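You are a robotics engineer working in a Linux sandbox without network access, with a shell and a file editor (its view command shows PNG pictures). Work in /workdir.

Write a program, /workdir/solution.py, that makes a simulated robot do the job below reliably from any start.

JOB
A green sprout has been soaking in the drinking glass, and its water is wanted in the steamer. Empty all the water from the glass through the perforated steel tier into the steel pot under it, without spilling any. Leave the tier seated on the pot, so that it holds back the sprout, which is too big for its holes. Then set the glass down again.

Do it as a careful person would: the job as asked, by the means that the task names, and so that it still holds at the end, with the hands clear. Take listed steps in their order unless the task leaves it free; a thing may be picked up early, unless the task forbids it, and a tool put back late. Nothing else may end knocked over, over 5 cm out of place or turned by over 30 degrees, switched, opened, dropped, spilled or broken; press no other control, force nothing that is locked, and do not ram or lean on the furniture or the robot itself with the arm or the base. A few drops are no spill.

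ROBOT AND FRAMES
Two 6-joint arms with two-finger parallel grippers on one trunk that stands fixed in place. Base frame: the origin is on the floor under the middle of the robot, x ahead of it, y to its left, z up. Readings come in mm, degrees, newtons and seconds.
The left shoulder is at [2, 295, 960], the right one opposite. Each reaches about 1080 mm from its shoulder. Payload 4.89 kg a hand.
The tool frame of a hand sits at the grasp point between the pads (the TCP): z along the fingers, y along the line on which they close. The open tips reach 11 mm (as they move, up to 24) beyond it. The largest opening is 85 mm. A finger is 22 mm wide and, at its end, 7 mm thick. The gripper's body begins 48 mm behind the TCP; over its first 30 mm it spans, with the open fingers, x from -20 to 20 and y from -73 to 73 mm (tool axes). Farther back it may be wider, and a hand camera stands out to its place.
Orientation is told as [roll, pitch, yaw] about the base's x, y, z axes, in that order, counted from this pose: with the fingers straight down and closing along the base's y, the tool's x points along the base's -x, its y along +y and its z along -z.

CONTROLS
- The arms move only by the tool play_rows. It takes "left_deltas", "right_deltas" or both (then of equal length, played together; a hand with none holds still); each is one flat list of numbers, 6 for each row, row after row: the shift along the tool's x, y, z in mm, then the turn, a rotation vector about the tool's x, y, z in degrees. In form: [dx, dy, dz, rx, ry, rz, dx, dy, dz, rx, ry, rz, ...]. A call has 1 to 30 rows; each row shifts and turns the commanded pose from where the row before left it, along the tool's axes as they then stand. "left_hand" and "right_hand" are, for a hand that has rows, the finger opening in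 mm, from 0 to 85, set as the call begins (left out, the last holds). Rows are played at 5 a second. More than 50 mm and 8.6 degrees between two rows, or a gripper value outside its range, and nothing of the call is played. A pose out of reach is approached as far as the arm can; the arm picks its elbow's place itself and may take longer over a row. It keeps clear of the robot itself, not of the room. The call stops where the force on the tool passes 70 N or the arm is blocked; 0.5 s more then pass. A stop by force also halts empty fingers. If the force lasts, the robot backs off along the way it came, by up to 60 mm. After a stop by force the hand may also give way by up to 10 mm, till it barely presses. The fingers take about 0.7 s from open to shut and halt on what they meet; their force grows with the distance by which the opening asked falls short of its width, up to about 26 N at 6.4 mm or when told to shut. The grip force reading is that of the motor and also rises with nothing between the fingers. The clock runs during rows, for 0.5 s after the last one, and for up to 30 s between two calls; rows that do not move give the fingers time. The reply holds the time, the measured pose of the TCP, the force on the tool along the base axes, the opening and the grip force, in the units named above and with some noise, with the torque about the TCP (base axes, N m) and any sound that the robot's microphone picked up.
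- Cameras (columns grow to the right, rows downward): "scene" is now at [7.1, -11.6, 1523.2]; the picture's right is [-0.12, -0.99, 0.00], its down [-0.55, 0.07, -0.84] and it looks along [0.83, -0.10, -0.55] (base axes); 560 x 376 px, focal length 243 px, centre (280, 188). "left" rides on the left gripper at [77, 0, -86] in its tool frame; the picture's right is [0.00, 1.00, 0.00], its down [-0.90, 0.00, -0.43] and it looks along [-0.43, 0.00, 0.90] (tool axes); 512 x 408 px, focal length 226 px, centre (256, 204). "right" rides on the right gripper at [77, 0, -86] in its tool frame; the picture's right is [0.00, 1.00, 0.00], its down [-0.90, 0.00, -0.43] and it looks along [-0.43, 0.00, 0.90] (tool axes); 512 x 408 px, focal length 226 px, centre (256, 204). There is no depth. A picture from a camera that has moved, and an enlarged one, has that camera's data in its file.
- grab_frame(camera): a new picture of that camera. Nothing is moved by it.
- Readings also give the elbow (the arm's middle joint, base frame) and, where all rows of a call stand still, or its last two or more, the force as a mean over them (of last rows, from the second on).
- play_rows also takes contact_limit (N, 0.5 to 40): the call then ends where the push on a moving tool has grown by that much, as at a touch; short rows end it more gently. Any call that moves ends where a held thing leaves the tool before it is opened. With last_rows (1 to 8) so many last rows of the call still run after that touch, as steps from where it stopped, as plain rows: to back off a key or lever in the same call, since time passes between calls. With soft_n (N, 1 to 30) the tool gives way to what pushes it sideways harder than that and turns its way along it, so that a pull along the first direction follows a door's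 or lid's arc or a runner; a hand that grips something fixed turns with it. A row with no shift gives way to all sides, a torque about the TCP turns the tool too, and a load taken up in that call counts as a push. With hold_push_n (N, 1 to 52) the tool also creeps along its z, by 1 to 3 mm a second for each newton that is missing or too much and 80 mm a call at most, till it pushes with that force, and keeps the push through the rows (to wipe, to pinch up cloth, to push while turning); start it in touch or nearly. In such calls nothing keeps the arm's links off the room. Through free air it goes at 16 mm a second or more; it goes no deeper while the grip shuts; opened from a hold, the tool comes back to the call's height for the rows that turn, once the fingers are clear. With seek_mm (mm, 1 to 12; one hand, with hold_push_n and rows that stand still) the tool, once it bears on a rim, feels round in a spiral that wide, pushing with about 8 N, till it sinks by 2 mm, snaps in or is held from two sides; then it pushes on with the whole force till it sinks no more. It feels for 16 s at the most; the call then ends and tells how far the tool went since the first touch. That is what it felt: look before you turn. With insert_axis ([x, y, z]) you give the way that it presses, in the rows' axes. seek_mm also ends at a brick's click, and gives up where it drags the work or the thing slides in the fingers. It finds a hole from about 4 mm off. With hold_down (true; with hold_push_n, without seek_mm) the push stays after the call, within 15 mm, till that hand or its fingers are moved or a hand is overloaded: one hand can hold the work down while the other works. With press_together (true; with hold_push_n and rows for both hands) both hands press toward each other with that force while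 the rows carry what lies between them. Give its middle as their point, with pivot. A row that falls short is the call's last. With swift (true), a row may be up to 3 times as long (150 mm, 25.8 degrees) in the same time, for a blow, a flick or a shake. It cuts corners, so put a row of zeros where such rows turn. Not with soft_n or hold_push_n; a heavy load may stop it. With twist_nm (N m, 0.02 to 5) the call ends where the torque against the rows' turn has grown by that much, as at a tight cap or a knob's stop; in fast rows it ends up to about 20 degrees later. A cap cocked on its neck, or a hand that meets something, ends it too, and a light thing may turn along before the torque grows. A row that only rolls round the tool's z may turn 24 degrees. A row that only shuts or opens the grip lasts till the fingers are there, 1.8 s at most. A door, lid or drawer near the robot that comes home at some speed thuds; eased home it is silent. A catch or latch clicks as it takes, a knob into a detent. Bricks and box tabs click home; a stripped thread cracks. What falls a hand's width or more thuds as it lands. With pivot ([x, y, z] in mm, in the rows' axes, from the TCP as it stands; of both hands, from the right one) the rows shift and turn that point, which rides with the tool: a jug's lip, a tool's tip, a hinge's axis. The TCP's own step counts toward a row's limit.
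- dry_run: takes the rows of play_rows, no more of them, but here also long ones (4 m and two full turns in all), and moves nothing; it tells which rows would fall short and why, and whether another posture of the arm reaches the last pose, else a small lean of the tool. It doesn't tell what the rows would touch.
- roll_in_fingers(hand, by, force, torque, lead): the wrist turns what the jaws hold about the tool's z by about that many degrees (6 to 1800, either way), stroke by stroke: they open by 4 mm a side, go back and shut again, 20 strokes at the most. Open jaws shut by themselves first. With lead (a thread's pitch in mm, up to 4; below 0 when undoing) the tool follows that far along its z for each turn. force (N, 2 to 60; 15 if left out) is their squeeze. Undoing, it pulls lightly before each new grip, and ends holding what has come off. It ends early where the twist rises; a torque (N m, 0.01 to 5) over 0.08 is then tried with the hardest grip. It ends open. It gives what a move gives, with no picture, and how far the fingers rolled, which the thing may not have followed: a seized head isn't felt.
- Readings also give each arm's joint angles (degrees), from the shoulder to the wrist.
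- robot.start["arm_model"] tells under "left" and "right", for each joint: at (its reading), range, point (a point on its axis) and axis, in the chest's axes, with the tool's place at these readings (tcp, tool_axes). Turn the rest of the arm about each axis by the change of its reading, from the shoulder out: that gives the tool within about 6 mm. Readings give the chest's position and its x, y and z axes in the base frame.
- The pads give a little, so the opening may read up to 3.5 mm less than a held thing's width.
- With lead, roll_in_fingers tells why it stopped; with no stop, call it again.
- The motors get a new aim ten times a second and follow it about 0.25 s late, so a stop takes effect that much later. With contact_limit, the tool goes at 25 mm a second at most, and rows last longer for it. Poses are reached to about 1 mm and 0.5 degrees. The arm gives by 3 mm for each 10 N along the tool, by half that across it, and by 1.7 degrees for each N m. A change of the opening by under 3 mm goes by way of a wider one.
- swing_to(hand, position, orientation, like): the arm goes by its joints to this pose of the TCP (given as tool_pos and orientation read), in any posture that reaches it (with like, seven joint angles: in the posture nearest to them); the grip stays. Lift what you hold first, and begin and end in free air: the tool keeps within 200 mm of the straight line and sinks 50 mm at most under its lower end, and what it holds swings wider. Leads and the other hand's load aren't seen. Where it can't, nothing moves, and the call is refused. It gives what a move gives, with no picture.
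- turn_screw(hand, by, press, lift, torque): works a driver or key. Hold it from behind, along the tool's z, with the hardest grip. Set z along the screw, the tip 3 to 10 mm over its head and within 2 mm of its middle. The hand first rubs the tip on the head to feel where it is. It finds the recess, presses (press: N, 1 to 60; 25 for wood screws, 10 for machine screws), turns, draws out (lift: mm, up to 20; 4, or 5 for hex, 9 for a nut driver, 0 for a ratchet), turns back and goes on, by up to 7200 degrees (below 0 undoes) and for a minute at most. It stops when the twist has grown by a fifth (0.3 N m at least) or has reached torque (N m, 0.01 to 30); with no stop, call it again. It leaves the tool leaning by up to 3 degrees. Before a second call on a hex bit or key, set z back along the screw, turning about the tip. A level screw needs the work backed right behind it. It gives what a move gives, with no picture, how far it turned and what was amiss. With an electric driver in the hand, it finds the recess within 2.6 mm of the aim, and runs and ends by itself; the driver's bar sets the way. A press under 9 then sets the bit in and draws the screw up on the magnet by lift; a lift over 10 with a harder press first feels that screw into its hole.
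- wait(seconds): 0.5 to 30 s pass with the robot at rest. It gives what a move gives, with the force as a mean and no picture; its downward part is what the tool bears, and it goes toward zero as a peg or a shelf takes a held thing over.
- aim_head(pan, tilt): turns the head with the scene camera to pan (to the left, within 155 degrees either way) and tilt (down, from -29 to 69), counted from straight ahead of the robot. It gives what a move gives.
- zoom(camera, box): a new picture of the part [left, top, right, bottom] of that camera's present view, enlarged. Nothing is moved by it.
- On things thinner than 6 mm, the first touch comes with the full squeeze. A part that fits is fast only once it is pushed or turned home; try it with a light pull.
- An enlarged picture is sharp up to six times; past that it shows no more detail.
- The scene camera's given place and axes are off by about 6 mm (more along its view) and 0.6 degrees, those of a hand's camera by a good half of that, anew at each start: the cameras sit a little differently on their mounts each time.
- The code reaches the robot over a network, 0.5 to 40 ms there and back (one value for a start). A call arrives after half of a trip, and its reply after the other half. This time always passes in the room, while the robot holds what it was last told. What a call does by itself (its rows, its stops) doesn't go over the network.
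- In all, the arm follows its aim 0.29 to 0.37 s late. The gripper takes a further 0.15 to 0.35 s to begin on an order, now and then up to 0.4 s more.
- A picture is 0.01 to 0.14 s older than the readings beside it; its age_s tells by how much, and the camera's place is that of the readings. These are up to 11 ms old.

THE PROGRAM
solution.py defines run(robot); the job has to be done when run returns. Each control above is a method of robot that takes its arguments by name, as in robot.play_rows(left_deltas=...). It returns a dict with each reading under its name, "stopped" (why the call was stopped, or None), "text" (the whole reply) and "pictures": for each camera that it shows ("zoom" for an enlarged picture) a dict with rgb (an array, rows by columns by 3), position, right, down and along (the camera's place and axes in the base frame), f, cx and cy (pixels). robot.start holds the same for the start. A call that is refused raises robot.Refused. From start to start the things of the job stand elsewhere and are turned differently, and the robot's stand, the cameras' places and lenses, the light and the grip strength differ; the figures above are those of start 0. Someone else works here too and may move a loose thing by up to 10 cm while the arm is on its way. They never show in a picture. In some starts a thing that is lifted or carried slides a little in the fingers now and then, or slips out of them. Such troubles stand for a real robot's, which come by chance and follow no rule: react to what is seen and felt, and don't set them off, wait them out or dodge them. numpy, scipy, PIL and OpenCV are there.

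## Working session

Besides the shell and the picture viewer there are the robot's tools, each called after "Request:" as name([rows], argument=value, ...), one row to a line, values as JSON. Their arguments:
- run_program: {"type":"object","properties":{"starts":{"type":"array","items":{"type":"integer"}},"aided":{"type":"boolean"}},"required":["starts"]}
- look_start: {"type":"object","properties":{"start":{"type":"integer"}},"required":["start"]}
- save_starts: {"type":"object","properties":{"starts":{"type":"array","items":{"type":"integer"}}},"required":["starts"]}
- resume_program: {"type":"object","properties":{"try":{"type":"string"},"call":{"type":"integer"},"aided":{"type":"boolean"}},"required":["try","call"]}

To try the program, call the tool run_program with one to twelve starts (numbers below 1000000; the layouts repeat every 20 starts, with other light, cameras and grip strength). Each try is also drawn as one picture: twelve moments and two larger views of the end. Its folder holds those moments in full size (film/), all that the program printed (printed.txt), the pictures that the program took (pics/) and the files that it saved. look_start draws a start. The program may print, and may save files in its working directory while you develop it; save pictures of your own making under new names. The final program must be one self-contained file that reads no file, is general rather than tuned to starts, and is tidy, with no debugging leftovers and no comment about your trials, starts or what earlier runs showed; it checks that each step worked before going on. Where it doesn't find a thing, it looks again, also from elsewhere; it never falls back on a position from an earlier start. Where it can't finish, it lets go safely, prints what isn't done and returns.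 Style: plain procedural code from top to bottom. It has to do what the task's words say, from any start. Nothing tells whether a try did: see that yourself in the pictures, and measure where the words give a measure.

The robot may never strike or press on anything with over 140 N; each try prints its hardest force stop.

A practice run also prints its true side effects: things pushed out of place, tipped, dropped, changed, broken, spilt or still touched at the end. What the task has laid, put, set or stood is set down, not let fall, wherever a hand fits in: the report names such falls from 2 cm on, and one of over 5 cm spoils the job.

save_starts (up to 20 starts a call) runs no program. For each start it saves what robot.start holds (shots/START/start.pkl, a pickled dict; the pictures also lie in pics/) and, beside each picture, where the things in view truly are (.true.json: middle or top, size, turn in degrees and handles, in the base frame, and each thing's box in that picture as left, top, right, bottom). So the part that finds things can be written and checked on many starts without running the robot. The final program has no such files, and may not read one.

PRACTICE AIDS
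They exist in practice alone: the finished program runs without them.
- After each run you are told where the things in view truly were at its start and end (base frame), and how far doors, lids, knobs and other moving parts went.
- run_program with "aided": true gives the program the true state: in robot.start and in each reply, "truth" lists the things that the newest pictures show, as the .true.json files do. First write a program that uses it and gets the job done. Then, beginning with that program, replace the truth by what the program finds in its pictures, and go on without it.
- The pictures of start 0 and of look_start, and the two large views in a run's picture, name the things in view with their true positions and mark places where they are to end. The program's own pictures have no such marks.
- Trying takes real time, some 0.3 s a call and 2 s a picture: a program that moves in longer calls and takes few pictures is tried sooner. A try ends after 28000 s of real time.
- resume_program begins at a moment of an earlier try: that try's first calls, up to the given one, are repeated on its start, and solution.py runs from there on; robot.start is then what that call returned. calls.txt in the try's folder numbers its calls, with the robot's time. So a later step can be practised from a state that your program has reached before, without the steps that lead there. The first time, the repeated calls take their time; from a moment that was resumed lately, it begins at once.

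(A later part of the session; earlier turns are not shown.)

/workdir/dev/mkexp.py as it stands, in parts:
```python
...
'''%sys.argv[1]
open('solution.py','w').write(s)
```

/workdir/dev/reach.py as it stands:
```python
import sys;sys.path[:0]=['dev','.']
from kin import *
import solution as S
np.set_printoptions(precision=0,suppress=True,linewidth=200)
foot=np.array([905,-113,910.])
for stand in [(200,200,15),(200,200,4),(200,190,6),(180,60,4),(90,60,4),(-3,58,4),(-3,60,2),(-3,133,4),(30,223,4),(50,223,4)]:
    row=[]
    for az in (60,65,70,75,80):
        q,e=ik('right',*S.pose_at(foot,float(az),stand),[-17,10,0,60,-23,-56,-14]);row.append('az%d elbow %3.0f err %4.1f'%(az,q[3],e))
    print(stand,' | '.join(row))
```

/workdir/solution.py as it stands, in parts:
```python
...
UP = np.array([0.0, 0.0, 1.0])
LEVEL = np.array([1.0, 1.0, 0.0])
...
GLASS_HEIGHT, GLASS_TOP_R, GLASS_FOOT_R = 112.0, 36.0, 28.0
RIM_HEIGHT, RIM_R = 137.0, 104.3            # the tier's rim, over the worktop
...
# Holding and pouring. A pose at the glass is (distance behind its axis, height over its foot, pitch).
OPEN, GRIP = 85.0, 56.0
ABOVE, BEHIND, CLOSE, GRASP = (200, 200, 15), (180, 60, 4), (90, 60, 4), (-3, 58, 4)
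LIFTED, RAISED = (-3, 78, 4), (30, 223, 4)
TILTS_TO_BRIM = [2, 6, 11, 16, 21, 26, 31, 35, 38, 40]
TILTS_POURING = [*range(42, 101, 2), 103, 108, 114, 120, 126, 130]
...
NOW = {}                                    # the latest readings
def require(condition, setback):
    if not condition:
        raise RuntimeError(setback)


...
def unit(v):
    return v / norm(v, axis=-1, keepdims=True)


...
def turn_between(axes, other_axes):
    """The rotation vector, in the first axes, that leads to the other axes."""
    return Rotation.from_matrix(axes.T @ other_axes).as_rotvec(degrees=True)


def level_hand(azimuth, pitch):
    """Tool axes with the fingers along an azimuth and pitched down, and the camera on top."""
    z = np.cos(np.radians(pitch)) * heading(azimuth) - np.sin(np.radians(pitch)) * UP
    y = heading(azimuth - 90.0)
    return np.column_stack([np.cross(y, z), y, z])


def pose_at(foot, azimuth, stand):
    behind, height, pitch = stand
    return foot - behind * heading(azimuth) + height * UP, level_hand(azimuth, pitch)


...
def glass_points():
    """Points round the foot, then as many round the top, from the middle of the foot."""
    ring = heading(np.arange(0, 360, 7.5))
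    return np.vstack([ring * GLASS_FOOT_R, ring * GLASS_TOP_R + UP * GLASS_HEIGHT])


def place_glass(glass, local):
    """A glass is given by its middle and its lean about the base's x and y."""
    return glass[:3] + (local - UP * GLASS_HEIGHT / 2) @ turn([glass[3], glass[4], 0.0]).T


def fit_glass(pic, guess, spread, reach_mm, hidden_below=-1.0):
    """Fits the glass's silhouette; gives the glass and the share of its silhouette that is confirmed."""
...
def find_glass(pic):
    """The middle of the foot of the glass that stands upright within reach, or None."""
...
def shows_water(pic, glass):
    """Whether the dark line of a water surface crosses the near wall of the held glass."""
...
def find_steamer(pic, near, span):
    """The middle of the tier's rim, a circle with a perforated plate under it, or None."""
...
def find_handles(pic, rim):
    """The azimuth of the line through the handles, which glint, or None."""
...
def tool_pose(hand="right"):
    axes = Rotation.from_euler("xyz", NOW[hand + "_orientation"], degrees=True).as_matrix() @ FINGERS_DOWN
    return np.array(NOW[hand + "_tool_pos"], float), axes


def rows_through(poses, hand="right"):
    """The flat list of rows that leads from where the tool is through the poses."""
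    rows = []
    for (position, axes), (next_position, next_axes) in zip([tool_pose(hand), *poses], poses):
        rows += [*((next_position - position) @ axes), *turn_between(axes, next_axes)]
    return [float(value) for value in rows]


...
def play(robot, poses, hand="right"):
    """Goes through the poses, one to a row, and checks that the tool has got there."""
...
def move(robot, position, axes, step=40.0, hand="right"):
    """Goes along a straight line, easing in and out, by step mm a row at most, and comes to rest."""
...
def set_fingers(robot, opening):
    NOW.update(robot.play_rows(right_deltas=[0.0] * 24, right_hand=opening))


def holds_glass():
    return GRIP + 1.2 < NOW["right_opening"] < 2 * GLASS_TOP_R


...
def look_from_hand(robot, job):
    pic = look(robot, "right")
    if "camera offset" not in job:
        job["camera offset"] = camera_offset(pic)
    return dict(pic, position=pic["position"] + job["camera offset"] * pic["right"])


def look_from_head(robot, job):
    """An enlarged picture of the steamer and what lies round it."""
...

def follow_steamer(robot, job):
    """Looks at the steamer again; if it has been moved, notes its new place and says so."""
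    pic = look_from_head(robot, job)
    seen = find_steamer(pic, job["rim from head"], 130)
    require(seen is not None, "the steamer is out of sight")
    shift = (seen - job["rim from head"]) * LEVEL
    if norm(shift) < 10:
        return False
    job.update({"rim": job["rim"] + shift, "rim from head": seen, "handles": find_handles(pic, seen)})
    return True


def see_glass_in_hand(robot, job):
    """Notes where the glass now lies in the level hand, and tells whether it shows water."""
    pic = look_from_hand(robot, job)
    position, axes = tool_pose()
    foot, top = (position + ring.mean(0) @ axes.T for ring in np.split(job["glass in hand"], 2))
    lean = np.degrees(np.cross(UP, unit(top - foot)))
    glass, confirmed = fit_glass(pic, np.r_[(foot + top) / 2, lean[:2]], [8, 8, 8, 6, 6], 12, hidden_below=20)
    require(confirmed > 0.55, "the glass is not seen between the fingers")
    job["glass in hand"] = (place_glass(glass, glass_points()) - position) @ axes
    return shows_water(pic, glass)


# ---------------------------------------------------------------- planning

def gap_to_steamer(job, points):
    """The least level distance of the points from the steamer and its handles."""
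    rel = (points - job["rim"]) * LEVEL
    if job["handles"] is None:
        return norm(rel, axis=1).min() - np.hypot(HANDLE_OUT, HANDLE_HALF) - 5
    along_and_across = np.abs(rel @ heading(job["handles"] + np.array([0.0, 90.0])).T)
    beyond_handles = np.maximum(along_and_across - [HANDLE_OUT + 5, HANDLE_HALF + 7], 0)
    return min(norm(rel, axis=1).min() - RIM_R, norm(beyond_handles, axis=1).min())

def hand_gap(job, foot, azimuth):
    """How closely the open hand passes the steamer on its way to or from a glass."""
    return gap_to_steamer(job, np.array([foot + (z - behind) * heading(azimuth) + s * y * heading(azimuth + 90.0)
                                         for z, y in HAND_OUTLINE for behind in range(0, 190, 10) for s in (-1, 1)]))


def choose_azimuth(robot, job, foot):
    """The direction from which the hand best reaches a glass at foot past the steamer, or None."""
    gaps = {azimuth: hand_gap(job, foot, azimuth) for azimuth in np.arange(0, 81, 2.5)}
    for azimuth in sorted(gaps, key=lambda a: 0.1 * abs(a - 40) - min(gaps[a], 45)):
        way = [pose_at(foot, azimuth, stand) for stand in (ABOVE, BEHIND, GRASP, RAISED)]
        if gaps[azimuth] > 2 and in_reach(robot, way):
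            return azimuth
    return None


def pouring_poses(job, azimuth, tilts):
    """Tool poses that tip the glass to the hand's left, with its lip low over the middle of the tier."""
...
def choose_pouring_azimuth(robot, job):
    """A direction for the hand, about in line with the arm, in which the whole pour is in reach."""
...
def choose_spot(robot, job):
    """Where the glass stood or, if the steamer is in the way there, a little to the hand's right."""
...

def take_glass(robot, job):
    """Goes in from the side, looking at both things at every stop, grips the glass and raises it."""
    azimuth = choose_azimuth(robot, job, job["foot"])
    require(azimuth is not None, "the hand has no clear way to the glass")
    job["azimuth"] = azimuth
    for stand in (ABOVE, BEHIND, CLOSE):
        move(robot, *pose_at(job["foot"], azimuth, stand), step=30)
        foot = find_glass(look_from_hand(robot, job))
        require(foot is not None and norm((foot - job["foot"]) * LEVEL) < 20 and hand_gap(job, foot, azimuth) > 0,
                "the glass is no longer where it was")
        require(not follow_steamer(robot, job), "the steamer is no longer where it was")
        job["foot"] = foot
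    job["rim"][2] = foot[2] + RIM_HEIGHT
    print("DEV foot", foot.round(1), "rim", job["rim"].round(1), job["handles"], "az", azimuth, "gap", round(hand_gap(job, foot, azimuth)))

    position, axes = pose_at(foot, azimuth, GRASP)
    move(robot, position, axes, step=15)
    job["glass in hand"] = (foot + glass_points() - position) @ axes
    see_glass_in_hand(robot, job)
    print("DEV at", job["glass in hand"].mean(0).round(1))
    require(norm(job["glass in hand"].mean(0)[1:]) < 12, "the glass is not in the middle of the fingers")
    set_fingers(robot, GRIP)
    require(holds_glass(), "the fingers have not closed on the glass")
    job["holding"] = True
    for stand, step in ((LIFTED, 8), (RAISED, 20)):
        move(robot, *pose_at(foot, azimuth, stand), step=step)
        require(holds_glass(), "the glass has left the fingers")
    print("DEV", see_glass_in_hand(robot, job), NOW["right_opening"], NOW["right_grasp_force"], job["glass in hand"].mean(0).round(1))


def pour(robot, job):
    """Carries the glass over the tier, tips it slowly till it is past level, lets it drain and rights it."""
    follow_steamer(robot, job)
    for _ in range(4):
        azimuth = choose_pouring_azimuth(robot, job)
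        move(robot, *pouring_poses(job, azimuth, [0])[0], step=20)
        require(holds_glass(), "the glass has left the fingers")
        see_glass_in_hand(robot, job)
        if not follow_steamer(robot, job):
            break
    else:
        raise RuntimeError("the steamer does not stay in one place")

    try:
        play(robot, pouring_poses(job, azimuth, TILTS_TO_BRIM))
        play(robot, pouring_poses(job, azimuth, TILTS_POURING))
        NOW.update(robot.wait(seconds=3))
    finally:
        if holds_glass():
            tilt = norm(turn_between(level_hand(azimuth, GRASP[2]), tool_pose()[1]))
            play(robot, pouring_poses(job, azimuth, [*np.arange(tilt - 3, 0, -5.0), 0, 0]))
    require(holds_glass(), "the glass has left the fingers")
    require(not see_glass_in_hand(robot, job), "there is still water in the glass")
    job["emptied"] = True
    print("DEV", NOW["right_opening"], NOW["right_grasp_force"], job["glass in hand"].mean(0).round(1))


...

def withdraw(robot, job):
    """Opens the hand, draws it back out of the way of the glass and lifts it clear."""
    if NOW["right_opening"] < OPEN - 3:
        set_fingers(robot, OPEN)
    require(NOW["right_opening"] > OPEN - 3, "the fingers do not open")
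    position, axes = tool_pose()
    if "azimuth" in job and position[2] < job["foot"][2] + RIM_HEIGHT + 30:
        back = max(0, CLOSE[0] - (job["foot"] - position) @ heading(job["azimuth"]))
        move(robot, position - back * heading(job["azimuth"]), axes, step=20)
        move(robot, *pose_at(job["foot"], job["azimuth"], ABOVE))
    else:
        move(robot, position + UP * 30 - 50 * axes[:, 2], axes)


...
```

```bash
cd /workdir && python3 - <<'E'
s=open('solution.py').read()
def rep(a,b):
    global s
    assert s.count(a)==1,a
    s=s.replace(a,b)
def between(a,b,new):
    global s
    i=s.index(a);j=s.index(b,i);s=s[:i]+new+s[j:]
rep("LIFTED, RAISED = (-3, 78, 4), (30, 223, 4)","LIFTED, HOVERING, RAISED = (-3, 78, 4), (-3, 133, 4), (30, 223, 4)")
between("def follow_steamer","# ---------------------------------------------------------------- planning",'''def follow_steamer(robot, job):
    """Looks at the steamer again, notes a new place, and tells whether it is in place, moved or unseen."""
    pic = look_from_head(robot, job)
    seen = find_steamer(pic, job["rim from head"], 130)
    if seen is None:
        return "unseen"
    shift = (seen - job["rim from head"]) * LEVEL
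    if norm(shift) < 10:
        return "in place"
    job.update({"rim": job["rim"] + shift, "rim from head": seen, "handles": find_handles(pic, seen)})
    return "moved"


def glass_sits_well(robot, job):
    """Whether the glass is about in the middle of the level hand; notes where, and if it shows water."""
    pic = look_from_hand(robot, job)
    position, axes = tool_pose()
    foot, top = (position + ring.mean(0) @ axes.T for ring in np.split(job["glass in hand"], 2))
    lean = np.degrees(np.cross(UP, unit(top - foot)))
    glass, confirmed = fit_glass(pic, np.r_[(foot + top) / 2, lean[:2]], [8, 8, 8, 6, 6], 12, hidden_below=20)
    print("DEV hold", NOW["clock"], ((glass[:3] - position) @ axes).round(), glass[3:].round(), round(confirmed, 2), NOW["right_opening"], shows_water(pic, glass))
    if confirmed < 0.55 or np.any(np.abs((glass[:3] - position) @ axes) > [22, 8, 15]) or norm(glass[3:]) > 15:
        return False
    job["glass in hand"] = (place_glass(glass, glass_points()) - position) @ axes
    job["water"] = shows_water(pic, glass)
    return True


def check_hold(robot, job):
    require(holds_glass(), "the glass has left the fingers")
    require(glass_sits_well(robot, job), "the glass has slid too far in the fingers")


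''')
rep("if gaps[azimuth] > 2 and","if gaps[azimuth] > -3 and")
between("def take_glass","def withdraw",'''def take_glass(robot, job):
    """Goes in from the side, looking at both things at every stop, grips the glass and raises it."""
    azimuth = choose_azimuth(robot, job, job["foot"])
    require(azimuth is not None, "the hand has no clear way to the glass")
    job["azimuth"] = azimuth
    for stand in (ABOVE, BEHIND, CLOSE):
        move(robot, *pose_at(job["foot"], azimuth, stand), step=30)
        foot = find_glass(look_from_hand(robot, job))
        require(foot is not None and norm((foot - job["foot"]) * LEVEL) < 20 and hand_gap(job, foot, azimuth) > -5,
                "the glass is not seen in its place")
        require(follow_steamer(robot, job) == "in place", "the steamer is not seen in its place")
        job["foot"] = foot
    job["rim"][2] = foot[2] + RIM_HEIGHT
    print("DEV foot", foot.round(), "rim", job["rim"].round(), job["handles"], "az", azimuth, "gap", round(hand_gap(job, foot, azimuth)))

    position, axes = pose_at(foot, azimuth, GRASP)
    move(robot, position, axes, step=15)
    job["glass in hand"] = (foot + glass_points() - position) @ axes
    require(glass_sits_well(robot, job), "the glass is not between the fingers")
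    set_fingers(robot, GRIP)
    require(holds_glass(), "the fingers have not closed on the glass")
    job["holding"] = True
    move(robot, *pose_at(foot, azimuth, LIFTED), step=8)
    require(holds_glass(), "the glass has left the fingers")
    move(robot, *pose_at(foot, azimuth, RAISED), step=20)
    check_hold(robot, job)


def carry_over_tier(robot, job):
    """Brings the upright glass over the steamer, wherever that now stands; gives the hand's azimuth."""
    require(follow_steamer(robot, job) != "unseen", "the steamer is not seen")
    for _ in range(4):
        azimuth = choose_pouring_azimuth(robot, job)
        move(robot, *pouring_poses(job, azimuth, [0])[0], step=20)
        check_hold(robot, job)
        if follow_steamer(robot, job) == "in place":
            return azimuth
    raise RuntimeError("the steamer is not seen under the glass")


def pour(robot, job, azimuth):
    """Tips the glass slowly till it is well past level, lets it drain and rights it again."""
    try:
        play(robot, pouring_poses(job, azimuth, TILTS_TO_BRIM))
        play(robot, pouring_poses(job, azimuth, TILTS_POURING))
        NOW.update(robot.wait(seconds=3))
    finally:
        if holds_glass():
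            tilt = norm(turn_between(level_hand(azimuth, GRASP[2]), tool_pose()[1]))
            play(robot, pouring_poses(job, azimuth, [*np.arange(tilt - 3, 0, -5.0), 0, 0]))
    check_hold(robot, job)
    require(not job["water"], "there is still water in the glass")
    job["emptied"] = True


def lower_till_it_bears(robot, lowest):
    """Feels its way down, and takes a touch for the worktop once it comes twice at the same height."""
    touches = []
    for _ in range(8):
        position, axes = tool_pose()
        descent = [(position - UP * depth, axes) for depth in np.arange(2, min(61, position[2] - lowest), 2.0)]
        require(descent, "the glass does not meet the worktop")
        NOW.update(robot.play_rows(right_deltas=rows_through(descent), contact_limit=3))
        require(holds_glass(), "the glass has left the fingers")
        if NOW["stopped"]:
            touches.append(NOW["right_tool_pos"][2])
            print("DEV touch", NOW["clock"], NOW["right_tool_pos"], NOW["right_force"][2], NOW["right_opening"])
            if len(touches) > 1 and touches[-2] - touches[-1] < 2:
                return
    raise RuntimeError("the glass does not come to rest on the worktop")


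def set_down(robot, job):
    """Carries the glass to a free spot and stands it there, however low it may hang in the fingers."""
    position, axes = tool_pose()
    if gap_to_steamer(job, position[None]) < 0 and not glass_sits_well(robot, job):
        move(robot, position + UP * 100, axes, step=20)
    for _ in range(3):
        spot, azimuth = choose_spot(robot, job)
        move(robot, *pose_at(spot, azimuth, RAISED), step=25)
        if follow_steamer(robot, job) != "moved":
            break
    job.update({"foot": spot, "azimuth": azimuth})
    move(robot, *pose_at(spot, azimuth, HOVERING), step=20)
    lower_till_it_bears(robot, spot[2] + 33)
    job["holding"] = False
    set_fingers(robot, OPEN)


''')
rep("        pour(robot, job)\n","        pour(robot, job, carry_over_tier(robot, job))\n")
open('solution.py','w').write(s)
E
python3 -c "import solution"
```

```text
(no output)
```

Request:
run_program(starts=[100,101,102,103,104,105,106,107,108,109,110,111])

```text
start 100: the program ran to its end; ended at 92 s after 53 calls; force stops 0; side effects: none; picture: runs/012_start100/film.png
truly, at the start (base frame, mm): glass middle [940.0, -148.0, 965.0], turned -135.0 degrees; steamer pot middle [750.0, 2.0, 955.0], turned -155.0 degrees; lower steamer tier middle [750.0, 2.0, 1019.0], turned -155.0 degrees
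truly, at the end (base frame, mm): glass middle [940.0, -148.0, 965.0], turned -136.0 degrees; steamer pot middle [750.0, 2.0, 955.0], turned -155.0 degrees; lower steamer tier middle [750.0, 2.0, 1019.0], turned -155.0 degrees
truly, parts that move: left fryer dial turns from 0 (shut) to 210 (open) degrees: 0 at the start, 0 to 0 on the way, 0 at the end; left fryer drawer slides from 0 (shut) to 210 (open) mm: 0 at the start, 0 to 0 on the way, 0 at the end; pan drawer slides from 0 (shut) to 390 (open) mm: 0 at the start, 0 to 0 on the way, 0 at the end; baking drawer slides from 0 (shut) to 390 (open) mm: 0 at the start, 0 to 0 on the way, 0 at the end; right fryer drawer slides from 0 (shut) to 210 (open) mm: 0 at the start, 0 to 0 on the way, 0 at the end; twin fryer wall switch turns from -9 (shut) to 9 (open) degrees: 9 at the start, 9 to 9 on the way, 9 at the end; red cooker switch turns from -9 (shut) to 9 (open) degrees: 9 at the start, 9 to 9 on the way, 9 at the end
DEV foot [ 942. -148.  906.] rim [ 752.    2. 1043.] 24.0 az 40.0 gap 60
DEV hold 29.9 [-2. -1. -3.] [-0.  1.] 1.0 85.2 True
DEV hold 37.2 [-2. -0. -3.] [-0.  1.] 0.99 61.6 True
DEV hold 41.9 [-2. -0. -2.] [-0.  1.] 1.0 61.6 True
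DEV hold 63.5 [-2.  0. -2.] [-0.  1.] 0.99 61.6 False
DEV hold 63.5 [-2.  0. -2.] [-0.  1.] 0.99 61.6 False
DEV touch 80.0 [943.0, -145.1, 963.7] -0.7 61.6
DEV touch 81.1 [943.0, -145.1, 963.7] 1.0 61.6
The glass is empty and stands on the worktop; the seated tier holds the sprout.

start 101: the program ran to its end; ended at 92 s after 53 calls; force stops 0; side effects: none; picture: runs/012_start101/film.png
truly, at the start (base frame, mm): glass middle [905.0, -113.0, 965.0], turned -135.0 degrees; steamer pot middle [762.0, 115.0, 955.0], turned -8.0 degrees; lower steamer tier middle [762.0, 115.0, 1019.0], turned -8.0 degrees
truly, at the end (base frame, mm): glass middle [904.0, -113.0, 965.0], turned -135.0 degrees; steamer pot middle [762.0, 115.0, 955.0], turned -8.0 degrees; lower steamer tier middle [762.0, 115.0, 1019.0], turned -8.0 degrees
truly, parts that move: left fryer dial turns from 0 (shut) to 210 (open) degrees: 0 at the start, 0 to 0 on the way, 0 at the end; left fryer drawer slides from 0 (shut) to 210 (open) mm: 0 at the start, 0 to 0 on the way, 0 at the end; pan drawer slides from 0 (shut) to 390 (open) mm: 0 at the start, 0 to 0 on the way, 0 at the end; baking drawer slides from 0 (shut) to 390 (open) mm: 0 at the start, 0 to 0 on the way, 0 at the end; right fryer drawer slides from 0 (shut) to 210 (open) mm: 0 at the start, 0 to 0 on the way, 0 at the end; twin fryer wall switch turns from -9 (shut) to 9 (open) degrees: 9 at the start, 9 to 9 on the way, 9 at the end; red cooker switch turns from -9 (shut) to 9 (open) degrees: 9 at the start, 9 to 9 on the way, 9 at the end
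DEV foot [ 905. -113.  907.] rim [ 761.  117. 1044.] 174.0 az 40.0 gap 108
DEV hold 30.3 [-2. -1. -1.] [-0.  1.] 0.99 85.2 True
DEV hold 37.5 [-3. -1. -1.] [-0.  1.] 0.97 61.9 True
DEV hold 42.7 [-3. -1. -1.] [-0.  1.] 0.93 61.9 True
DEV hold 64.0 [-3. -1. -1.] [-1.  1.] 0.94 61.9 False
DEV hold 64.0 [-3. -1. -1.] [-1.  1.] 0.92 61.9 False
DEV touch 80.4 [905.2, -111.3, 964.5] 0.4 61.9
DEV touch 81.5 [905.2, -111.2, 964.4] 2.0 61.9
The glass is empty and stands on the worktop; the seated tier holds the sprout.

start 102: the program ran to its end; ended at 93 s after 53 calls; force stops 0; side effects: none; picture: runs/012_start102/film.png
truly, at the start (base frame, mm): glass middle [940.0, -148.0, 965.0], turned -135.0 degrees; steamer pot middle [657.0, 46.0, 955.0], turned 143.0 degrees; lower steamer tier middle [657.0, 46.0, 1019.0], turned 143.0 degrees
truly, at the end (base frame, mm): glass middle [940.0, -150.0, 965.0], turned -137.0 degrees; steamer pot middle [657.0, 46.0, 955.0], turned 143.0 degrees; lower steamer tier middle [657.0, 46.0, 1019.0], turned 143.0 degrees
truly, parts that move: left fryer dial turns from 0 (shut) to 210 (open) degrees: 0 at the start, 0 to 0 on the way, 0 at the end; left fryer drawer slides from 0 (shut) to 210 (open) mm: 0 at the start, 0 to 0 on the way, 0 at the end; pan drawer slides from 0 (shut) to 390 (open) mm: 0 at the start, 0 to 0 on the way, 0 at the end; baking drawer slides from 0 (shut) to 390 (open) mm: 0 at the start, 0 to 0 on the way, 0 at the end; right fryer drawer slides from 0 (shut) to 210 (open) mm: 0 at the start, 0 to 0 on the way, 0 at the end; twin fryer wall switch turns from -9 (shut) to 9 (open) degrees: 9 at the start, 9 to 9 on the way, 9 at the end; red cooker switch turns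 from -9 (shut) to 9 (open) degrees: 9 at the start, 9 to 9 on the way, 9 at the end
DEV foot [ 942. -148.  913.] rim [ 657.   45. 1050.] 144.0 az 40.0 gap 108
DEV hold 29.8 [-5. -1. -4.] [-0.  0.] 1.0 85.0 True
DEV hold 36.8 [-5. -0. -4.] [-0.  0.] 0.93 63.1 True
DEV hold 43.1 [-5.  0. -4.] [0. 0.] 1.0 63.1 True
DEV hold 64.4 [-5. -0. -4.] [0. 1.] 0.98 63.1 False
DEV hold 64.4 [-6.  0. -4.] [0. 0.] 0.99 63.1 False
DEV touch 82.2 [943.6, -147.1, 972.5] -0.5 63.1
DEV touch 83.3 [943.5, -147.0, 972.5] 1.5 63.1
The glass is empty and stands on the worktop; the seated tier holds the sprout.

start 103: the program ran to its end; ended at 95 s after 53 calls; force stops 0; side effects: none; picture: runs/012_start103/film.png
truly, at the start (base frame, mm): glass middle [940.0, -148.0, 965.0], turned -135.0 degrees; steamer pot middle [703.0, 62.0, 955.0], turned 72.0 degrees; lower steamer tier middle [703.0, 62.0, 1019.0], turned 72.0 degrees
truly, at the end (base frame, mm): glass middle [939.0, -150.0, 965.0], turned -136.0 degrees; steamer pot middle [703.0, 62.0, 955.0], turned 72.0 degrees; lower steamer tier middle [703.0, 62.0, 1019.0], turned 72.0 degrees
truly, parts that move: left fryer dial turns from 0 (shut) to 210 (open) degrees: 0 at the start, 0 to 0 on the way, 0 at the end; left fryer drawer slides from 0 (shut) to 210 (open) mm: 0 at the start, 0 to 0 on the way, 0 at the end; pan drawer slides from 0 (shut) to 390 (open) mm: 0 at the start, 0 to 0 on the way, 0 at the end; baking drawer slides from 0 (shut) to 390 (open) mm: 0 at the start, 0 to 0 on the way, 0 at the end; right fryer drawer slides from 0 (shut) to 210 (open) mm: 0 at the start, 0 to 0 on the way, 0 at the end; twin fryer wall switch turns from -9 (shut) to 9 (open) degrees: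 9 at the start, 9 to 9 on the way, 9 at the end; red cooker switch turns from -9 (shut) to 9 (open) degrees: 9 at the start, 9 to 9 on the way, 9 at the end
DEV foot [ 944. -145.  909.] rim [ 702.   65. 1046.] 72.0 az 40.0 gap 131
DEV hold 30.1 [-2. -0. -2.] [0. 1.] 0.99 85.2 True
DEV hold 38.2 [-2. -0. -3.] [0. 0.] 0.93 62.4 True
DEV hold 44.2 [-3. -0. -3.] [0. 1.] 0.99 62.4 True
DEV hold 65.9 [-2. -1. -3.] [-0.  1.] 1.0 62.4 False
DEV hold 65.9 [-2. -0. -3.] [-0.  1.] 1.0 62.4 False
DEV touch 83.5 [944.9, -144.7, 966.1] 0.2 62.4
DEV touch 84.6 [945.0, -144.7, 966.0] 0.9 62.4
The glass is empty and stands on the worktop; the seated tier holds the sprout.

start 104: the program ran to its end; ended at 92 s after 65 calls; force stops 0; side effects: none; picture: runs/012_start104/film.png
truly, at the start (base frame, mm): glass middle [905.0, -113.0, 965.0], turned -135.0 degrees; steamer pot middle [737.0, 11.0, 955.0], turned -50.0 degrees; lower steamer tier middle [737.0, 11.0, 1019.0], turned -50.0 degrees
truly, at the end (base frame, mm): glass middle [905.0, -113.0, 965.0], turned -136.0 degrees; steamer pot middle [737.0, 11.0, 955.0], turned -50.0 degrees; lower steamer tier middle [737.0, 11.0, 1019.0], turned -50.0 degrees
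truly, parts that move: left fryer dial turns from 0 (shut) to 210 (open) degrees: 0 at the start, 0 to 0 on the way, 0 at the end; left fryer drawer slides from 0 (shut) to 210 (open) mm: 0 at the start, 0 to 0 on the way, 0 at the end; right fryer dial turns from 0 (shut) to 210 (open) degrees: 0 at the start, 0 to 0 on the way, 0 at the end; pan drawer slides from 0 (shut) to 390 (open) mm: 0 at the start, 0 to 0 on the way, 0 at the end; baking drawer slides from 0 (shut) to 390 (open) mm: 0 at the start, 0 to 0 on the way, 0 at the end; right fryer drawer slides from 0 (shut) to 210 (open) mm: 0 at the start, 0 to 0 on the way, 0 at the end; twin fryer wall switch turns from -9 (shut) to 9 (open) degrees: 9 at the start, 9 to 9 on the way, 9 at the end; red cooker switch turns from -9 (shut) to 9 (open) degrees: 9 at the start, 9 to 9 on the way, 9 at the end
DEV foot [ 906. -108.  909.] rim [ 736.   17. 1046.] 130.0 az 65.0 gap 11
DEV hold 31.0 [-1.  2. -3.] [-1.  0.] 1.0 85.4 True
DEV hold 38.2 [-1. -0. -2.] [-1.  1.] 0.99 64.0 True
DEV hold 42.7 [-3. -1. -3.] [-1.  1.] 1.0 64.0 True
DEV hold 64.1 [-2. -1. -2.] [-0.  0.] 0.99 64.0 False
DEV hold 64.1 [-2. -1. -3.] [-0.  0.] 0.99 64.0 False
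DEV touch 80.2 [907.3, -107.7, 967.2] 1.0 64.0
DEV touch 81.3 [907.3, -107.6, 967.2] 1.0 64.0
The glass is empty and stands on the worktop; the seated tier holds the sprout.

start 105: the program ran to its end; ended at 132 s after 79 calls; force stops 0; side effects: none; picture: runs/012_start105/film.png
truly, at the start (base frame, mm): glass middle [870.0, -78.0, 965.0], turned -135.0 degrees; steamer pot middle [577.0, 167.0, 955.0], turned 46.0 degrees; lower steamer tier middle [577.0, 167.0, 1019.0], turned 46.0 degrees
truly, at the end (base frame, mm): glass middle [863.0, -68.0, 965.0], turned -140.0 degrees; steamer pot middle [577.0, 167.0, 955.0], turned 46.0 degrees; lower steamer tier middle [577.0, 167.0, 1019.0], turned 46.0 degrees; sprout middle [556.0, 236.0, 1010.0], turned 89.0 degrees
truly, parts that move: left fryer dial turns from 0 (shut) to 210 (open) degrees: 0 at the start, 0 to 0 on the way, 0 at the end; left fryer drawer slides from 0 (shut) to 210 (open) mm: 0 at the start, 0 to 0 on the way, 0 at the end; pan drawer slides from 0 (shut) to 390 (open) mm: 0 at the start, 0 to 0 on the way, 0 at the end; baking drawer slides from 0 (shut) to 390 (open) mm: 0 at the start, 0 to 0 on the way, 0 at the end; right fryer drawer slides from 0 (shut) to 210 (open) mm: 0 at the start, 0 to 0 on the way, 0 at the end; twin fryer wall switch turns from -9 (shut) to 9 (open) degrees: 9 at the start, 9 to 9 on the way, 9 at the end; red cooker switch turns from -9 (shut) to 9 (open) degrees: 9 at the start, 9 to 9 on the way, 9 at the end
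DEV foot [868. -79. 908.] rim [ 574.  164. 1045.] 46.0 az 40.0 gap 198
DEV hold 32.1 [-3. -1. -2.] [0. 1.] 1.0 85.5 True
Setback: stopped in row 11 (right hand): the held thing left the tool; the commanded pose is now the measured one
DEV foot [861. -70. 908.] rim [ 573.  164. 1045.] 46.0 az 40.0 gap 187
DEV hold 67.2 [-4. -0. -2.] [0. 1.] 0.96 84.7 True
DEV hold 74.4 [-4. -1. -2.] [0. 1.] 1.0 61.3 True
DEV hold 81.0 [-4. -1. -2.] [-1.  1.] 0.99 61.3 True
DEV hold 102.7 [-5. -1. -2.] [-1.  1.] 1.0 61.3 False
DEV hold 102.7 [-5. -1. -2.] [-1.  1.] 0.99 61.3 False
DEV touch 120.6 [862.4, -68.3, 968.8] 1.2 61.3
DEV touch 121.7 [862.4, -68.3, 968.8] 1.2 61.3
Not done: the glass slipped out of the fingers, so water may have been spilt.
The glass is empty and stands on the worktop; the seated tier holds the sprout.

start 106: the program ran to its end; ended at 95 s after 53 calls; force stops 0; side effects: none; picture: runs/012_start106/film.png
truly, at the start (base frame, mm): glass middle [905.0, -113.0, 965.0], turned -135.0 degrees; steamer pot middle [701.0, 81.0, 955.0], turned -127.0 degrees; lower steamer tier middle [701.0, 81.0, 1019.0], turned -127.0 degrees
truly, at the end (base frame, mm): glass middle [904.0, -113.0, 965.0], turned -135.0 degrees; steamer pot middle [701.0, 81.0, 955.0], turned -127.0 degrees; lower steamer tier middle [701.0, 81.0, 1019.0], turned -127.0 degrees
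truly, parts that move: left fryer dial turns from 0 (shut) to 210 (open) degrees: 0 at the start, 0 to 0 on the way, 0 at the end; left fryer drawer slides from 0 (shut) to 210 (open) mm: 0 at the start, 0 to 0 on the way, 0 at the end; pan drawer slides from 0 (shut) to 390 (open) mm: 0 at the start, 0 to 0 on the way, 0 at the end; baking drawer slides from 0 (shut) to 390 (open) mm: 0 at the start, 0 to 0 on the way, 0 at the end; right fryer drawer slides from 0 (shut) to 210 (open) mm: 0 at the start, 0 to 0 on the way, 0 at the end; twin fryer wall switch turns from -9 (shut) to 9 (open) degrees: 9 at the start, 9 to 9 on the way, 9 at the end; red cooker switch turns from -9 (shut) to 9 (open) degrees: 9 at the start, 9 to 9 on the way, 9 at the end
DEV foot [ 906. -112.  905.] rim [ 697.   82. 1042.] 52.0 az 40.0 gap 106
DEV hold 31.4 [-3.  0. -4.] [-0.  0.] 0.97 85.4 True
DEV hold 38.5 [-3.  1. -4.] [-0.  1.] 0.98 61.7 True
DEV hold 44.1 [-3.  0. -3.] [-1.  1.] 0.94 61.7 True
DEV hold 65.9 [-3.  0. -4.] [-0.  1.] 0.93 61.7 False
DEV hold 65.9 [-3.  0. -3.] [-0.  1.] 0.96 61.7 False
DEV touch 83.1 [908.0, -110.5, 963.3] 0.0 61.7
DEV touch 84.2 [908.0, -110.6, 963.3] 0.2 61.7
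The glass is empty and stands on the worktop; the seated tier holds the sprout.

start 107: the program ran to its end; ended at 93 s after 53 calls; force stops 0; side effects: none; picture: runs/012_start107/film.png
truly, at the start (base frame, mm): glass middle [905.0, -42.0, 965.0], turned -135.0 degrees; steamer pot middle [757.0, 102.0, 955.0], turned 59.0 degrees; lower steamer tier middle [757.0, 102.0, 1019.0], turned 59.0 degrees
truly, at the end (base frame, mm): glass middle [913.0, -30.0, 965.0], turned -130.0 degrees; steamer pot middle [757.0, 102.0, 955.0], turned 59.0 degrees; lower steamer tier middle [757.0, 102.0, 1019.0], turned 59.0 degrees
truly, parts that move: left fryer dial turns from 0 (shut) to 210 (open) degrees: 0 at the start, 0 to 0 on the way, 0 at the end; left fryer drawer slides from 0 (shut) to 210 (open) mm: 0 at the start, 0 to 0 on the way, 0 at the end; pan drawer slides from 0 (shut) to 390 (open) mm: 0 at the start, 0 to 0 on the way, 0 at the end; baking drawer slides from 0 (shut) to 390 (open) mm: 0 at the start, 0 to 0 on the way, 0 at the end; right fryer drawer slides from 0 (shut) to 210 (open) mm: 0 at the start, 0 to 0 on the way, 0 at the end; twin fryer wall switch turns from -9 (shut) to 9 (open) degrees: 9 at the start, 9 to 9 on the way, 9 at the end; red cooker switch turns from -9 (shut) to 9 (open) degrees: 9 at the start, 9 to 9 on the way, 9 at the end
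DEV foot [902. -44. 910.] rim [ 753.  102. 1047.] 58.0 az 50.0 gap 45
DEV hold 30.5 [-2. -1. -2.] [-1.  0.] 0.99 85.1 True
DEV hold 38.3 [-3. -1. -2.] [-0.  0.] 0.97 62.4 True
DEV hold 42.6 [-4. -1. -2.] [-1.  0.] 1.0 60.9 True
DEV hold 64.2 [ 7. -2.  3.] [ 7. -6.] 1.0 60.1 False
DEV hold 64.2 [ 7. -2.  3.] [ 7. -6.] 1.0 60.1 False
DEV touch 81.2 [903.6, -43.2, 962.6] 1.0 60.1
DEV touch 82.3 [903.6, -43.2, 962.5] 1.6 60.1
The glass is empty and stands on the worktop; the seated tier holds the sprout.

start 108: the program ran to its end; ended at 91 s after 53 calls; force stops 0; side effects: none; picture: runs/012_start108/film.png
truly, at the start (base frame, mm): glass middle [940.0, -78.0, 965.0], turned -135.0 degrees; steamer pot middle [785.0, 81.0, 955.0], turned -146.0 degrees; lower steamer tier middle [785.0, 81.0, 1019.0], turned -146.0 degrees
truly, at the end (base frame, mm): glass middle [942.0, -75.0, 965.0], turned -140.0 degrees; steamer pot middle [785.0, 81.0, 955.0], turned -146.0 degrees; lower steamer tier middle [785.0, 81.0, 1019.0], turned -146.0 degrees
truly, parts that move: left fryer dial turns from 0 (shut) to 210 (open) degrees: 0 at the start, 0 to 0 on the way, 0 at the end; left fryer drawer slides from 0 (shut) to 210 (open) mm: 0 at the start, 0 to 0 on the way, 0 at the end; pan drawer slides from 0 (shut) to 390 (open) mm: 0 at the start, 0 to 0 on the way, 0 at the end; baking drawer slides from 0 (shut) to 390 (open) mm: 0 at the start, 0 to 0 on the way, 0 at the end; right fryer drawer slides from 0 (shut) to 210 (open) mm: 0 at the start, 0 to 0 on the way, 0 at the end; twin fryer wall switch turns from -9 (shut) to 9 (open) degrees: 9 at the start, 9 to 9 on the way, 9 at the end; red cooker switch turns from -9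 (shut) to 9 (open) degrees: 9 at the start, 9 to 9 on the way, 9 at the end
DEV foot [942. -76. 911.] rim [ 785.   84. 1048.] 34.0 az 40.0 gap 48
DEV hold 30.7 [-4. -0. -3.] [-0.  0.] 0.98 85.2 True
DEV hold 38.0 [-5. -0. -3.] [-0.  0.] 0.99 62.5 True
DEV hold 42.2 [-9. -0. -2.] [ 3. -4.] 0.99 61.8 True
DEV hold 63.9 [-11.  -1.  -4.] [ 4. -5.] 0.98 61.8 False
DEV hold 63.9 [-11.  -0.  -4.] [ 4. -5.] 0.97 61.8 False
DEV touch 79.4 [943.0, -74.3, 978.0] 1.5 61.8
DEV touch 80.5 [943.0, -74.2, 977.9] 1.2 61.8
The glass is empty and stands on the worktop; the seated tier holds the sprout.

start 109: the program ran to its end; ended at 93 s after 53 calls; force stops 0; side effects: none; picture: runs/012_start109/film.png
truly, at the start (base frame, mm): glass middle [940.0, -148.0, 965.0], turned -135.0 degrees; steamer pot middle [716.0, 42.0, 955.0], turned 9.0 degrees; lower steamer tier middle [716.0, 42.0, 1019.0], turned 9.0 degrees
truly, at the end (base frame, mm): glass middle [939.0, -148.0, 965.0], turned -136.0 degrees; steamer pot middle [716.0, 42.0, 955.0], turned 9.0 degrees; lower steamer tier middle [716.0, 42.0, 1019.0], turned 9.0 degrees
truly, parts that move: left fryer dial turns from 0 (shut) to 210 (open) degrees: 0 at the start, 0 to 0 on the way, 0 at the end; left fryer drawer slides from 0 (shut) to 210 (open) mm: 0 at the start, 0 to 0 on the way, 0 at the end; pan drawer slides from 0 (shut) to 390 (open) mm: 0 at the start, 0 to 0 on the way, 0 at the end; baking drawer slides from 0 (shut) to 390 (open) mm: 0 at the start, 0 to 0 on the way, 0 at the end; right fryer drawer slides from 0 (shut) to 210 (open) mm: 0 at the start, 0 to 0 on the way, 0 at the end; twin fryer wall switch turns from -9 (shut) to 9 (open) degrees: 9 at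 the start, 9 to 9 on the way, 9 at the end; red cooker switch turns from -9 (shut) to 9 (open) degrees: 9 at the start, 9 to 9 on the way, 9 at the end
DEV foot [ 942. -146.  911.] rim [ 715.   43. 1048.] 12.0 az 40.0 gap 113
DEV hold 30.8 [-3. -1. -3.] [-0.  1.] 0.92 85.1 True
DEV hold 38.0 [-3. -1. -3.] [0. 1.] 0.88 63.4 True
DEV hold 43.5 [-4. -1. -3.] [-0.  1.] 0.98 63.4 True
DEV hold 65.1 [-4. -1. -3.] [-0.  1.] 0.98 63.4 False
DEV hold 65.1 [-4. -1. -3.] [-0.  1.] 0.97 63.4 False
DEV touch 82.1 [942.5, -144.8, 968.8] -0.4 63.0
DEV touch 83.2 [942.6, -145.1, 968.8] 0.5 63.0
The glass is empty and stands on the worktop; the seated tier holds the sprout.

start 110: the program ran to its end; ended at 129 s after 79 calls; force stops 0; side effects: spilled 6 ml or g; spilled 6 ml, and the words allow no drop; something was spilt; picture: runs/012_start110/film.png
truly, at the start (base frame, mm): glass middle [905.0, -113.0, 965.0], turned -135.0 degrees; steamer pot middle [716.0, 97.0, 955.0], turned -133.0 degrees; lower steamer tier middle [716.0, 97.0, 1019.0], turned -133.0 degrees
truly, at the end (base frame, mm): glass middle [884.0, -100.0, 965.0], turned -140.0 degrees; steamer pot middle [716.0, 97.0, 955.0], turned -133.0 degrees; lower steamer tier middle [716.0, 97.0, 1019.0], turned -133.0 degrees
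truly, parts that move: left fryer dial turns from 0 (shut) to 210 (open) degrees: 0 at the start, 0 to 0 on the way, 0 at the end; left fryer drawer slides from 0 (shut) to 210 (open) mm: 0 at the start, 0 to 0 on the way, 0 at the end; pan drawer slides from 0 (shut) to 390 (open) mm: 0 at the start, 0 to 0 on the way, 0 at the end; baking drawer slides from 0 (shut) to 390 (open) mm: 0 at the start, 0 to 0 on the way, 0 at the end; right fryer drawer slides from 0 (shut) to 210 (open) mm: 0 at the start, 0 to 0 on the way, 0 at the end; twin fryer wall switch turns from -9 (shut) to 9 (open) degrees: 9 at the start, 9 to 9 on the way, 9 at the end; red cooker switch turns from -9 (shut) to 9 (open) degrees: 9 at the start, 9 to 9 on the way, 9 at the end
DEV foot [ 903. -114.  906.] rim [ 714.   95. 1043.] 48.0 az 40.0 gap 109
DEV hold 30.9 [-3. -0. -3.] [-1.  1.] 0.99 85.5 True
Setback: stopped in row 13 (right hand): the held thing left the tool; the commanded pose is now the measured one
DEV foot [ 882. -104.  906.] rim [ 714.   95. 1043.] 48.0 az 40.0 gap 89
DEV hold 65.8 [-2.  1. -0.] [-1.  1.] 0.98 85.1 True
DEV hold 72.8 [-2. -0. -0.] [-0.  1.] 0.85 61.4 True
DEV hold 77.8 [-3. -0.  0.] [-0.  1.] 0.9 61.4 True
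DEV hold 100.2 [-1. -0.  1.] [1. 1.] 0.96 60.5 False
DEV hold 100.2 [-1. -0.  1.] [1. 1.] 0.96 60.5 False
DEV touch 117.2 [882.5, -102.4, 963.3] -0.2 60.5
DEV touch 118.3 [882.6, -102.3, 963.2] 0.0 60.5
Not done: the glass slipped out of the fingers, so water may have been spilt.
The glass is empty and stands on the worktop; the seated tier holds the sprout.

start 111: the program ran to its end; ended at 93 s after 53 calls; force stops 0; side effects: none; picture: runs/012_start111/film.png
truly, at the start (base frame, mm): glass middle [905.0, -184.0, 965.0], turned -135.0 degrees; steamer pot middle [641.0, 74.0, 955.0], turned -141.0 degrees; lower steamer tier middle [641.0, 74.0, 1019.0], turned -141.0 degrees
truly, at the end (base frame, mm): glass middle [905.0, -184.0, 965.0], turned -135.0 degrees; steamer pot middle [641.0, 74.0, 955.0], turned -141.0 degrees; lower steamer tier middle [641.0, 74.0, 1019.0], turned -141.0 degrees; sprout middle [606.0, 138.0, 1011.0], turned 158.0 degrees
truly, parts that move: left fryer dial turns from 0 (shut) to 210 (open) degrees: 0 at the start, 0 to 0 on the way, 0 at the end; left fryer drawer slides from 0 (shut) to 210 (open) mm: 0 at the start, 0 to 0 on the way, 0 at the end; pan drawer slides from 0 (shut) to 390 (open) mm: 0 at the start, 0 to 0 on the way, 0 at the end; baking drawer slides from 0 (shut) to 390 (open) mm: 0 at the start, 0 to 0 on the way, 0 at the end; right fryer drawer slides from 0 (shut) to 210 (open) mm: 0 at the start, 0 to 0 on the way, 0 at the end; twin fryer wall switch turns from -9 (shut) to 9 (open) degrees: 9 at the start, 9 to 9 on the way, 9 at the end; red cooker switch turns from -9 (shut) to 9 (open) degrees: 9 at the start, 9 to 9 on the way, 9 at the end
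DEV foot [ 906. -182.  912.] rim [ 640.   74. 1049.] 40.0 az 40.0 gap 190
DEV hold 29.3 [-4.  1. -2.] [-0.  0.] 0.98 85.3 True
DEV hold 36.2 [-4. -0. -1.] [-0.  0.] 0.98 63.0 True
DEV hold 42.9 [-5.  0. -2.] [-0.  1.] 0.94 63.0 True
DEV hold 64.3 [-5.  0. -2.] [-1.  0.] 0.94 63.0 False
DEV hold 64.3 [-5.  0. -2.] [-1.  0.] 0.94 63.0 False
DEV touch 81.9 [908.1, -180.7, 971.2] 0.5 63.0
DEV touch 83.0 [908.1, -180.8, 971.1] 1.3 63.0
The glass is empty and stands on the worktop; the seated tier holds the sprout.
```

```bash
cd /workdir && cp solution.py dev/sol_v2.py && python3 - <<'E'
s=open('solution.py').read()
def rep(a,b):
    global s
    assert s.count(a)==1,a
    s=s.replace(a,b)
rep("OPEN, GRIP = 85.0, 56.0","OPEN, GRIP = 85.0, 52.0")
rep("(180, 60, 4), (90, 60, 4), (-3, 58, 4)","(180, 45, 10), (90, 42, 10), (-3, 36, 10)")
rep("(-3, 78, 4), (-3, 133, 4), (30, 223, 4)","(-3, 56, 10), (-3, 133, 10), (20, 201, 10)")
rep("spot[2] + 33","spot[2] + 18")
rep('''    print("DEV hold", NOW["clock"], ((glass[:3] - position) @ axes).round(), glass[3:].round(), round(confirmed, 2), NOW["right_opening"], shows_water(pic, glass))
    if confirmed < 0.55 or np.any(np.abs((glass[:3] - position) @ axes) > [22, 8, 15]) or norm(glass[3:]) > 15:''','''    slide = (glass[:3] - position - UP * (GLASS_HEIGHT / 2 - GRASP[1])) @ axes
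    print("DEV", int(NOW["clock"]), slide.round(), glass[3:].round(), round(confirmed, 2), NOW["right_opening"], int(shows_water(pic, glass)))
    if confirmed < 0.55 or np.any(np.abs(slide) > [18, 8, 15]) or norm(glass[3:]) > 15:''')
rep('''            print("DEV touch", NOW["clock"], NOW["right_tool_pos"], NOW["right_force"][2], NOW["right_opening"])\n''','''            print("DEV touch", NOW["right_tool_pos"][2])\n''')
open('solution.py','w').write(s)
E
sed -i 's/^for stand in .*/for stand in [(200,200,15),(200,190,10),(180,45,10),(90,42,10),(-3,36,10),(-3,133,10),(20,201,10),(-3,36,8),(20,201,8)]:/; s/(60,65,70,75,80)/(55,57.5,60,62.5,65)/' dev/reach.py; python3 dev/reach.py
```

```text
(200, 200, 15) az55 elbow  59 err  0.0 | az57 elbow  54 err  0.0 | az60 elbow  47 err  0.0 | az62 elbow  40 err  0.0 | az65 elbow  88 err  0.0
(200, 190, 10) az55 elbow  66 err  0.0 | az57 elbow  60 err  0.0 | az60 elbow  54 err  0.0 | az62 elbow  46 err  0.0 | az65 elbow  37 err  0.0
(180, 45, 10) az55 elbow  74 err  0.0 | az57 elbow  69 err  0.0 | az60 elbow  63 err  0.0 | az62 elbow  56 err  0.0 | az65 elbow  48 err  0.0
(90, 42, 10) az55 elbow  64 err  0.0 | az57 elbow  60 err  0.0 | az60 elbow  55 err  0.0 | az62 elbow  50 err  0.0 | az65 elbow  43 err  0.0
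(-3, 36, 10) az55 elbow  48 err  0.0 | az57 elbow  44 err  0.0 | az60 elbow  40 err  0.0 | az62 elbow  35 err  0.0 | az65 elbow  29 err  0.0
(-3, 133, 10) az55 elbow  39 err  0.0 | az57 elbow  35 err  0.0 | az60 elbow  30 err  0.0 | az62 elbow  24 err  0.0 | az65 elbow  14 err  0.0
(20, 201, 10) az55 elbow  36 err  0.0 | az57 elbow  31 err  0.0 | az60 elbow  25 err  0.0 | az62 elbow  15 err  0.0 | az65 elbow  -0 err  2.5
(-3, 36, 8) az55 elbow  50 err  0.0 | az57 elbow  47 err  0.0 | az60 elbow  43 err  0.0 | az62 elbow  39 err  0.0 | az65 elbow  34 err  0.0
(20, 201, 8) az55 elbow  40 err  0.0 | az57 elbow  35 err  0.0 | az60 elbow  30 err  0.0 | az62 elbow  23 err  0.0 | az65 elbow  12 err  0.0
```

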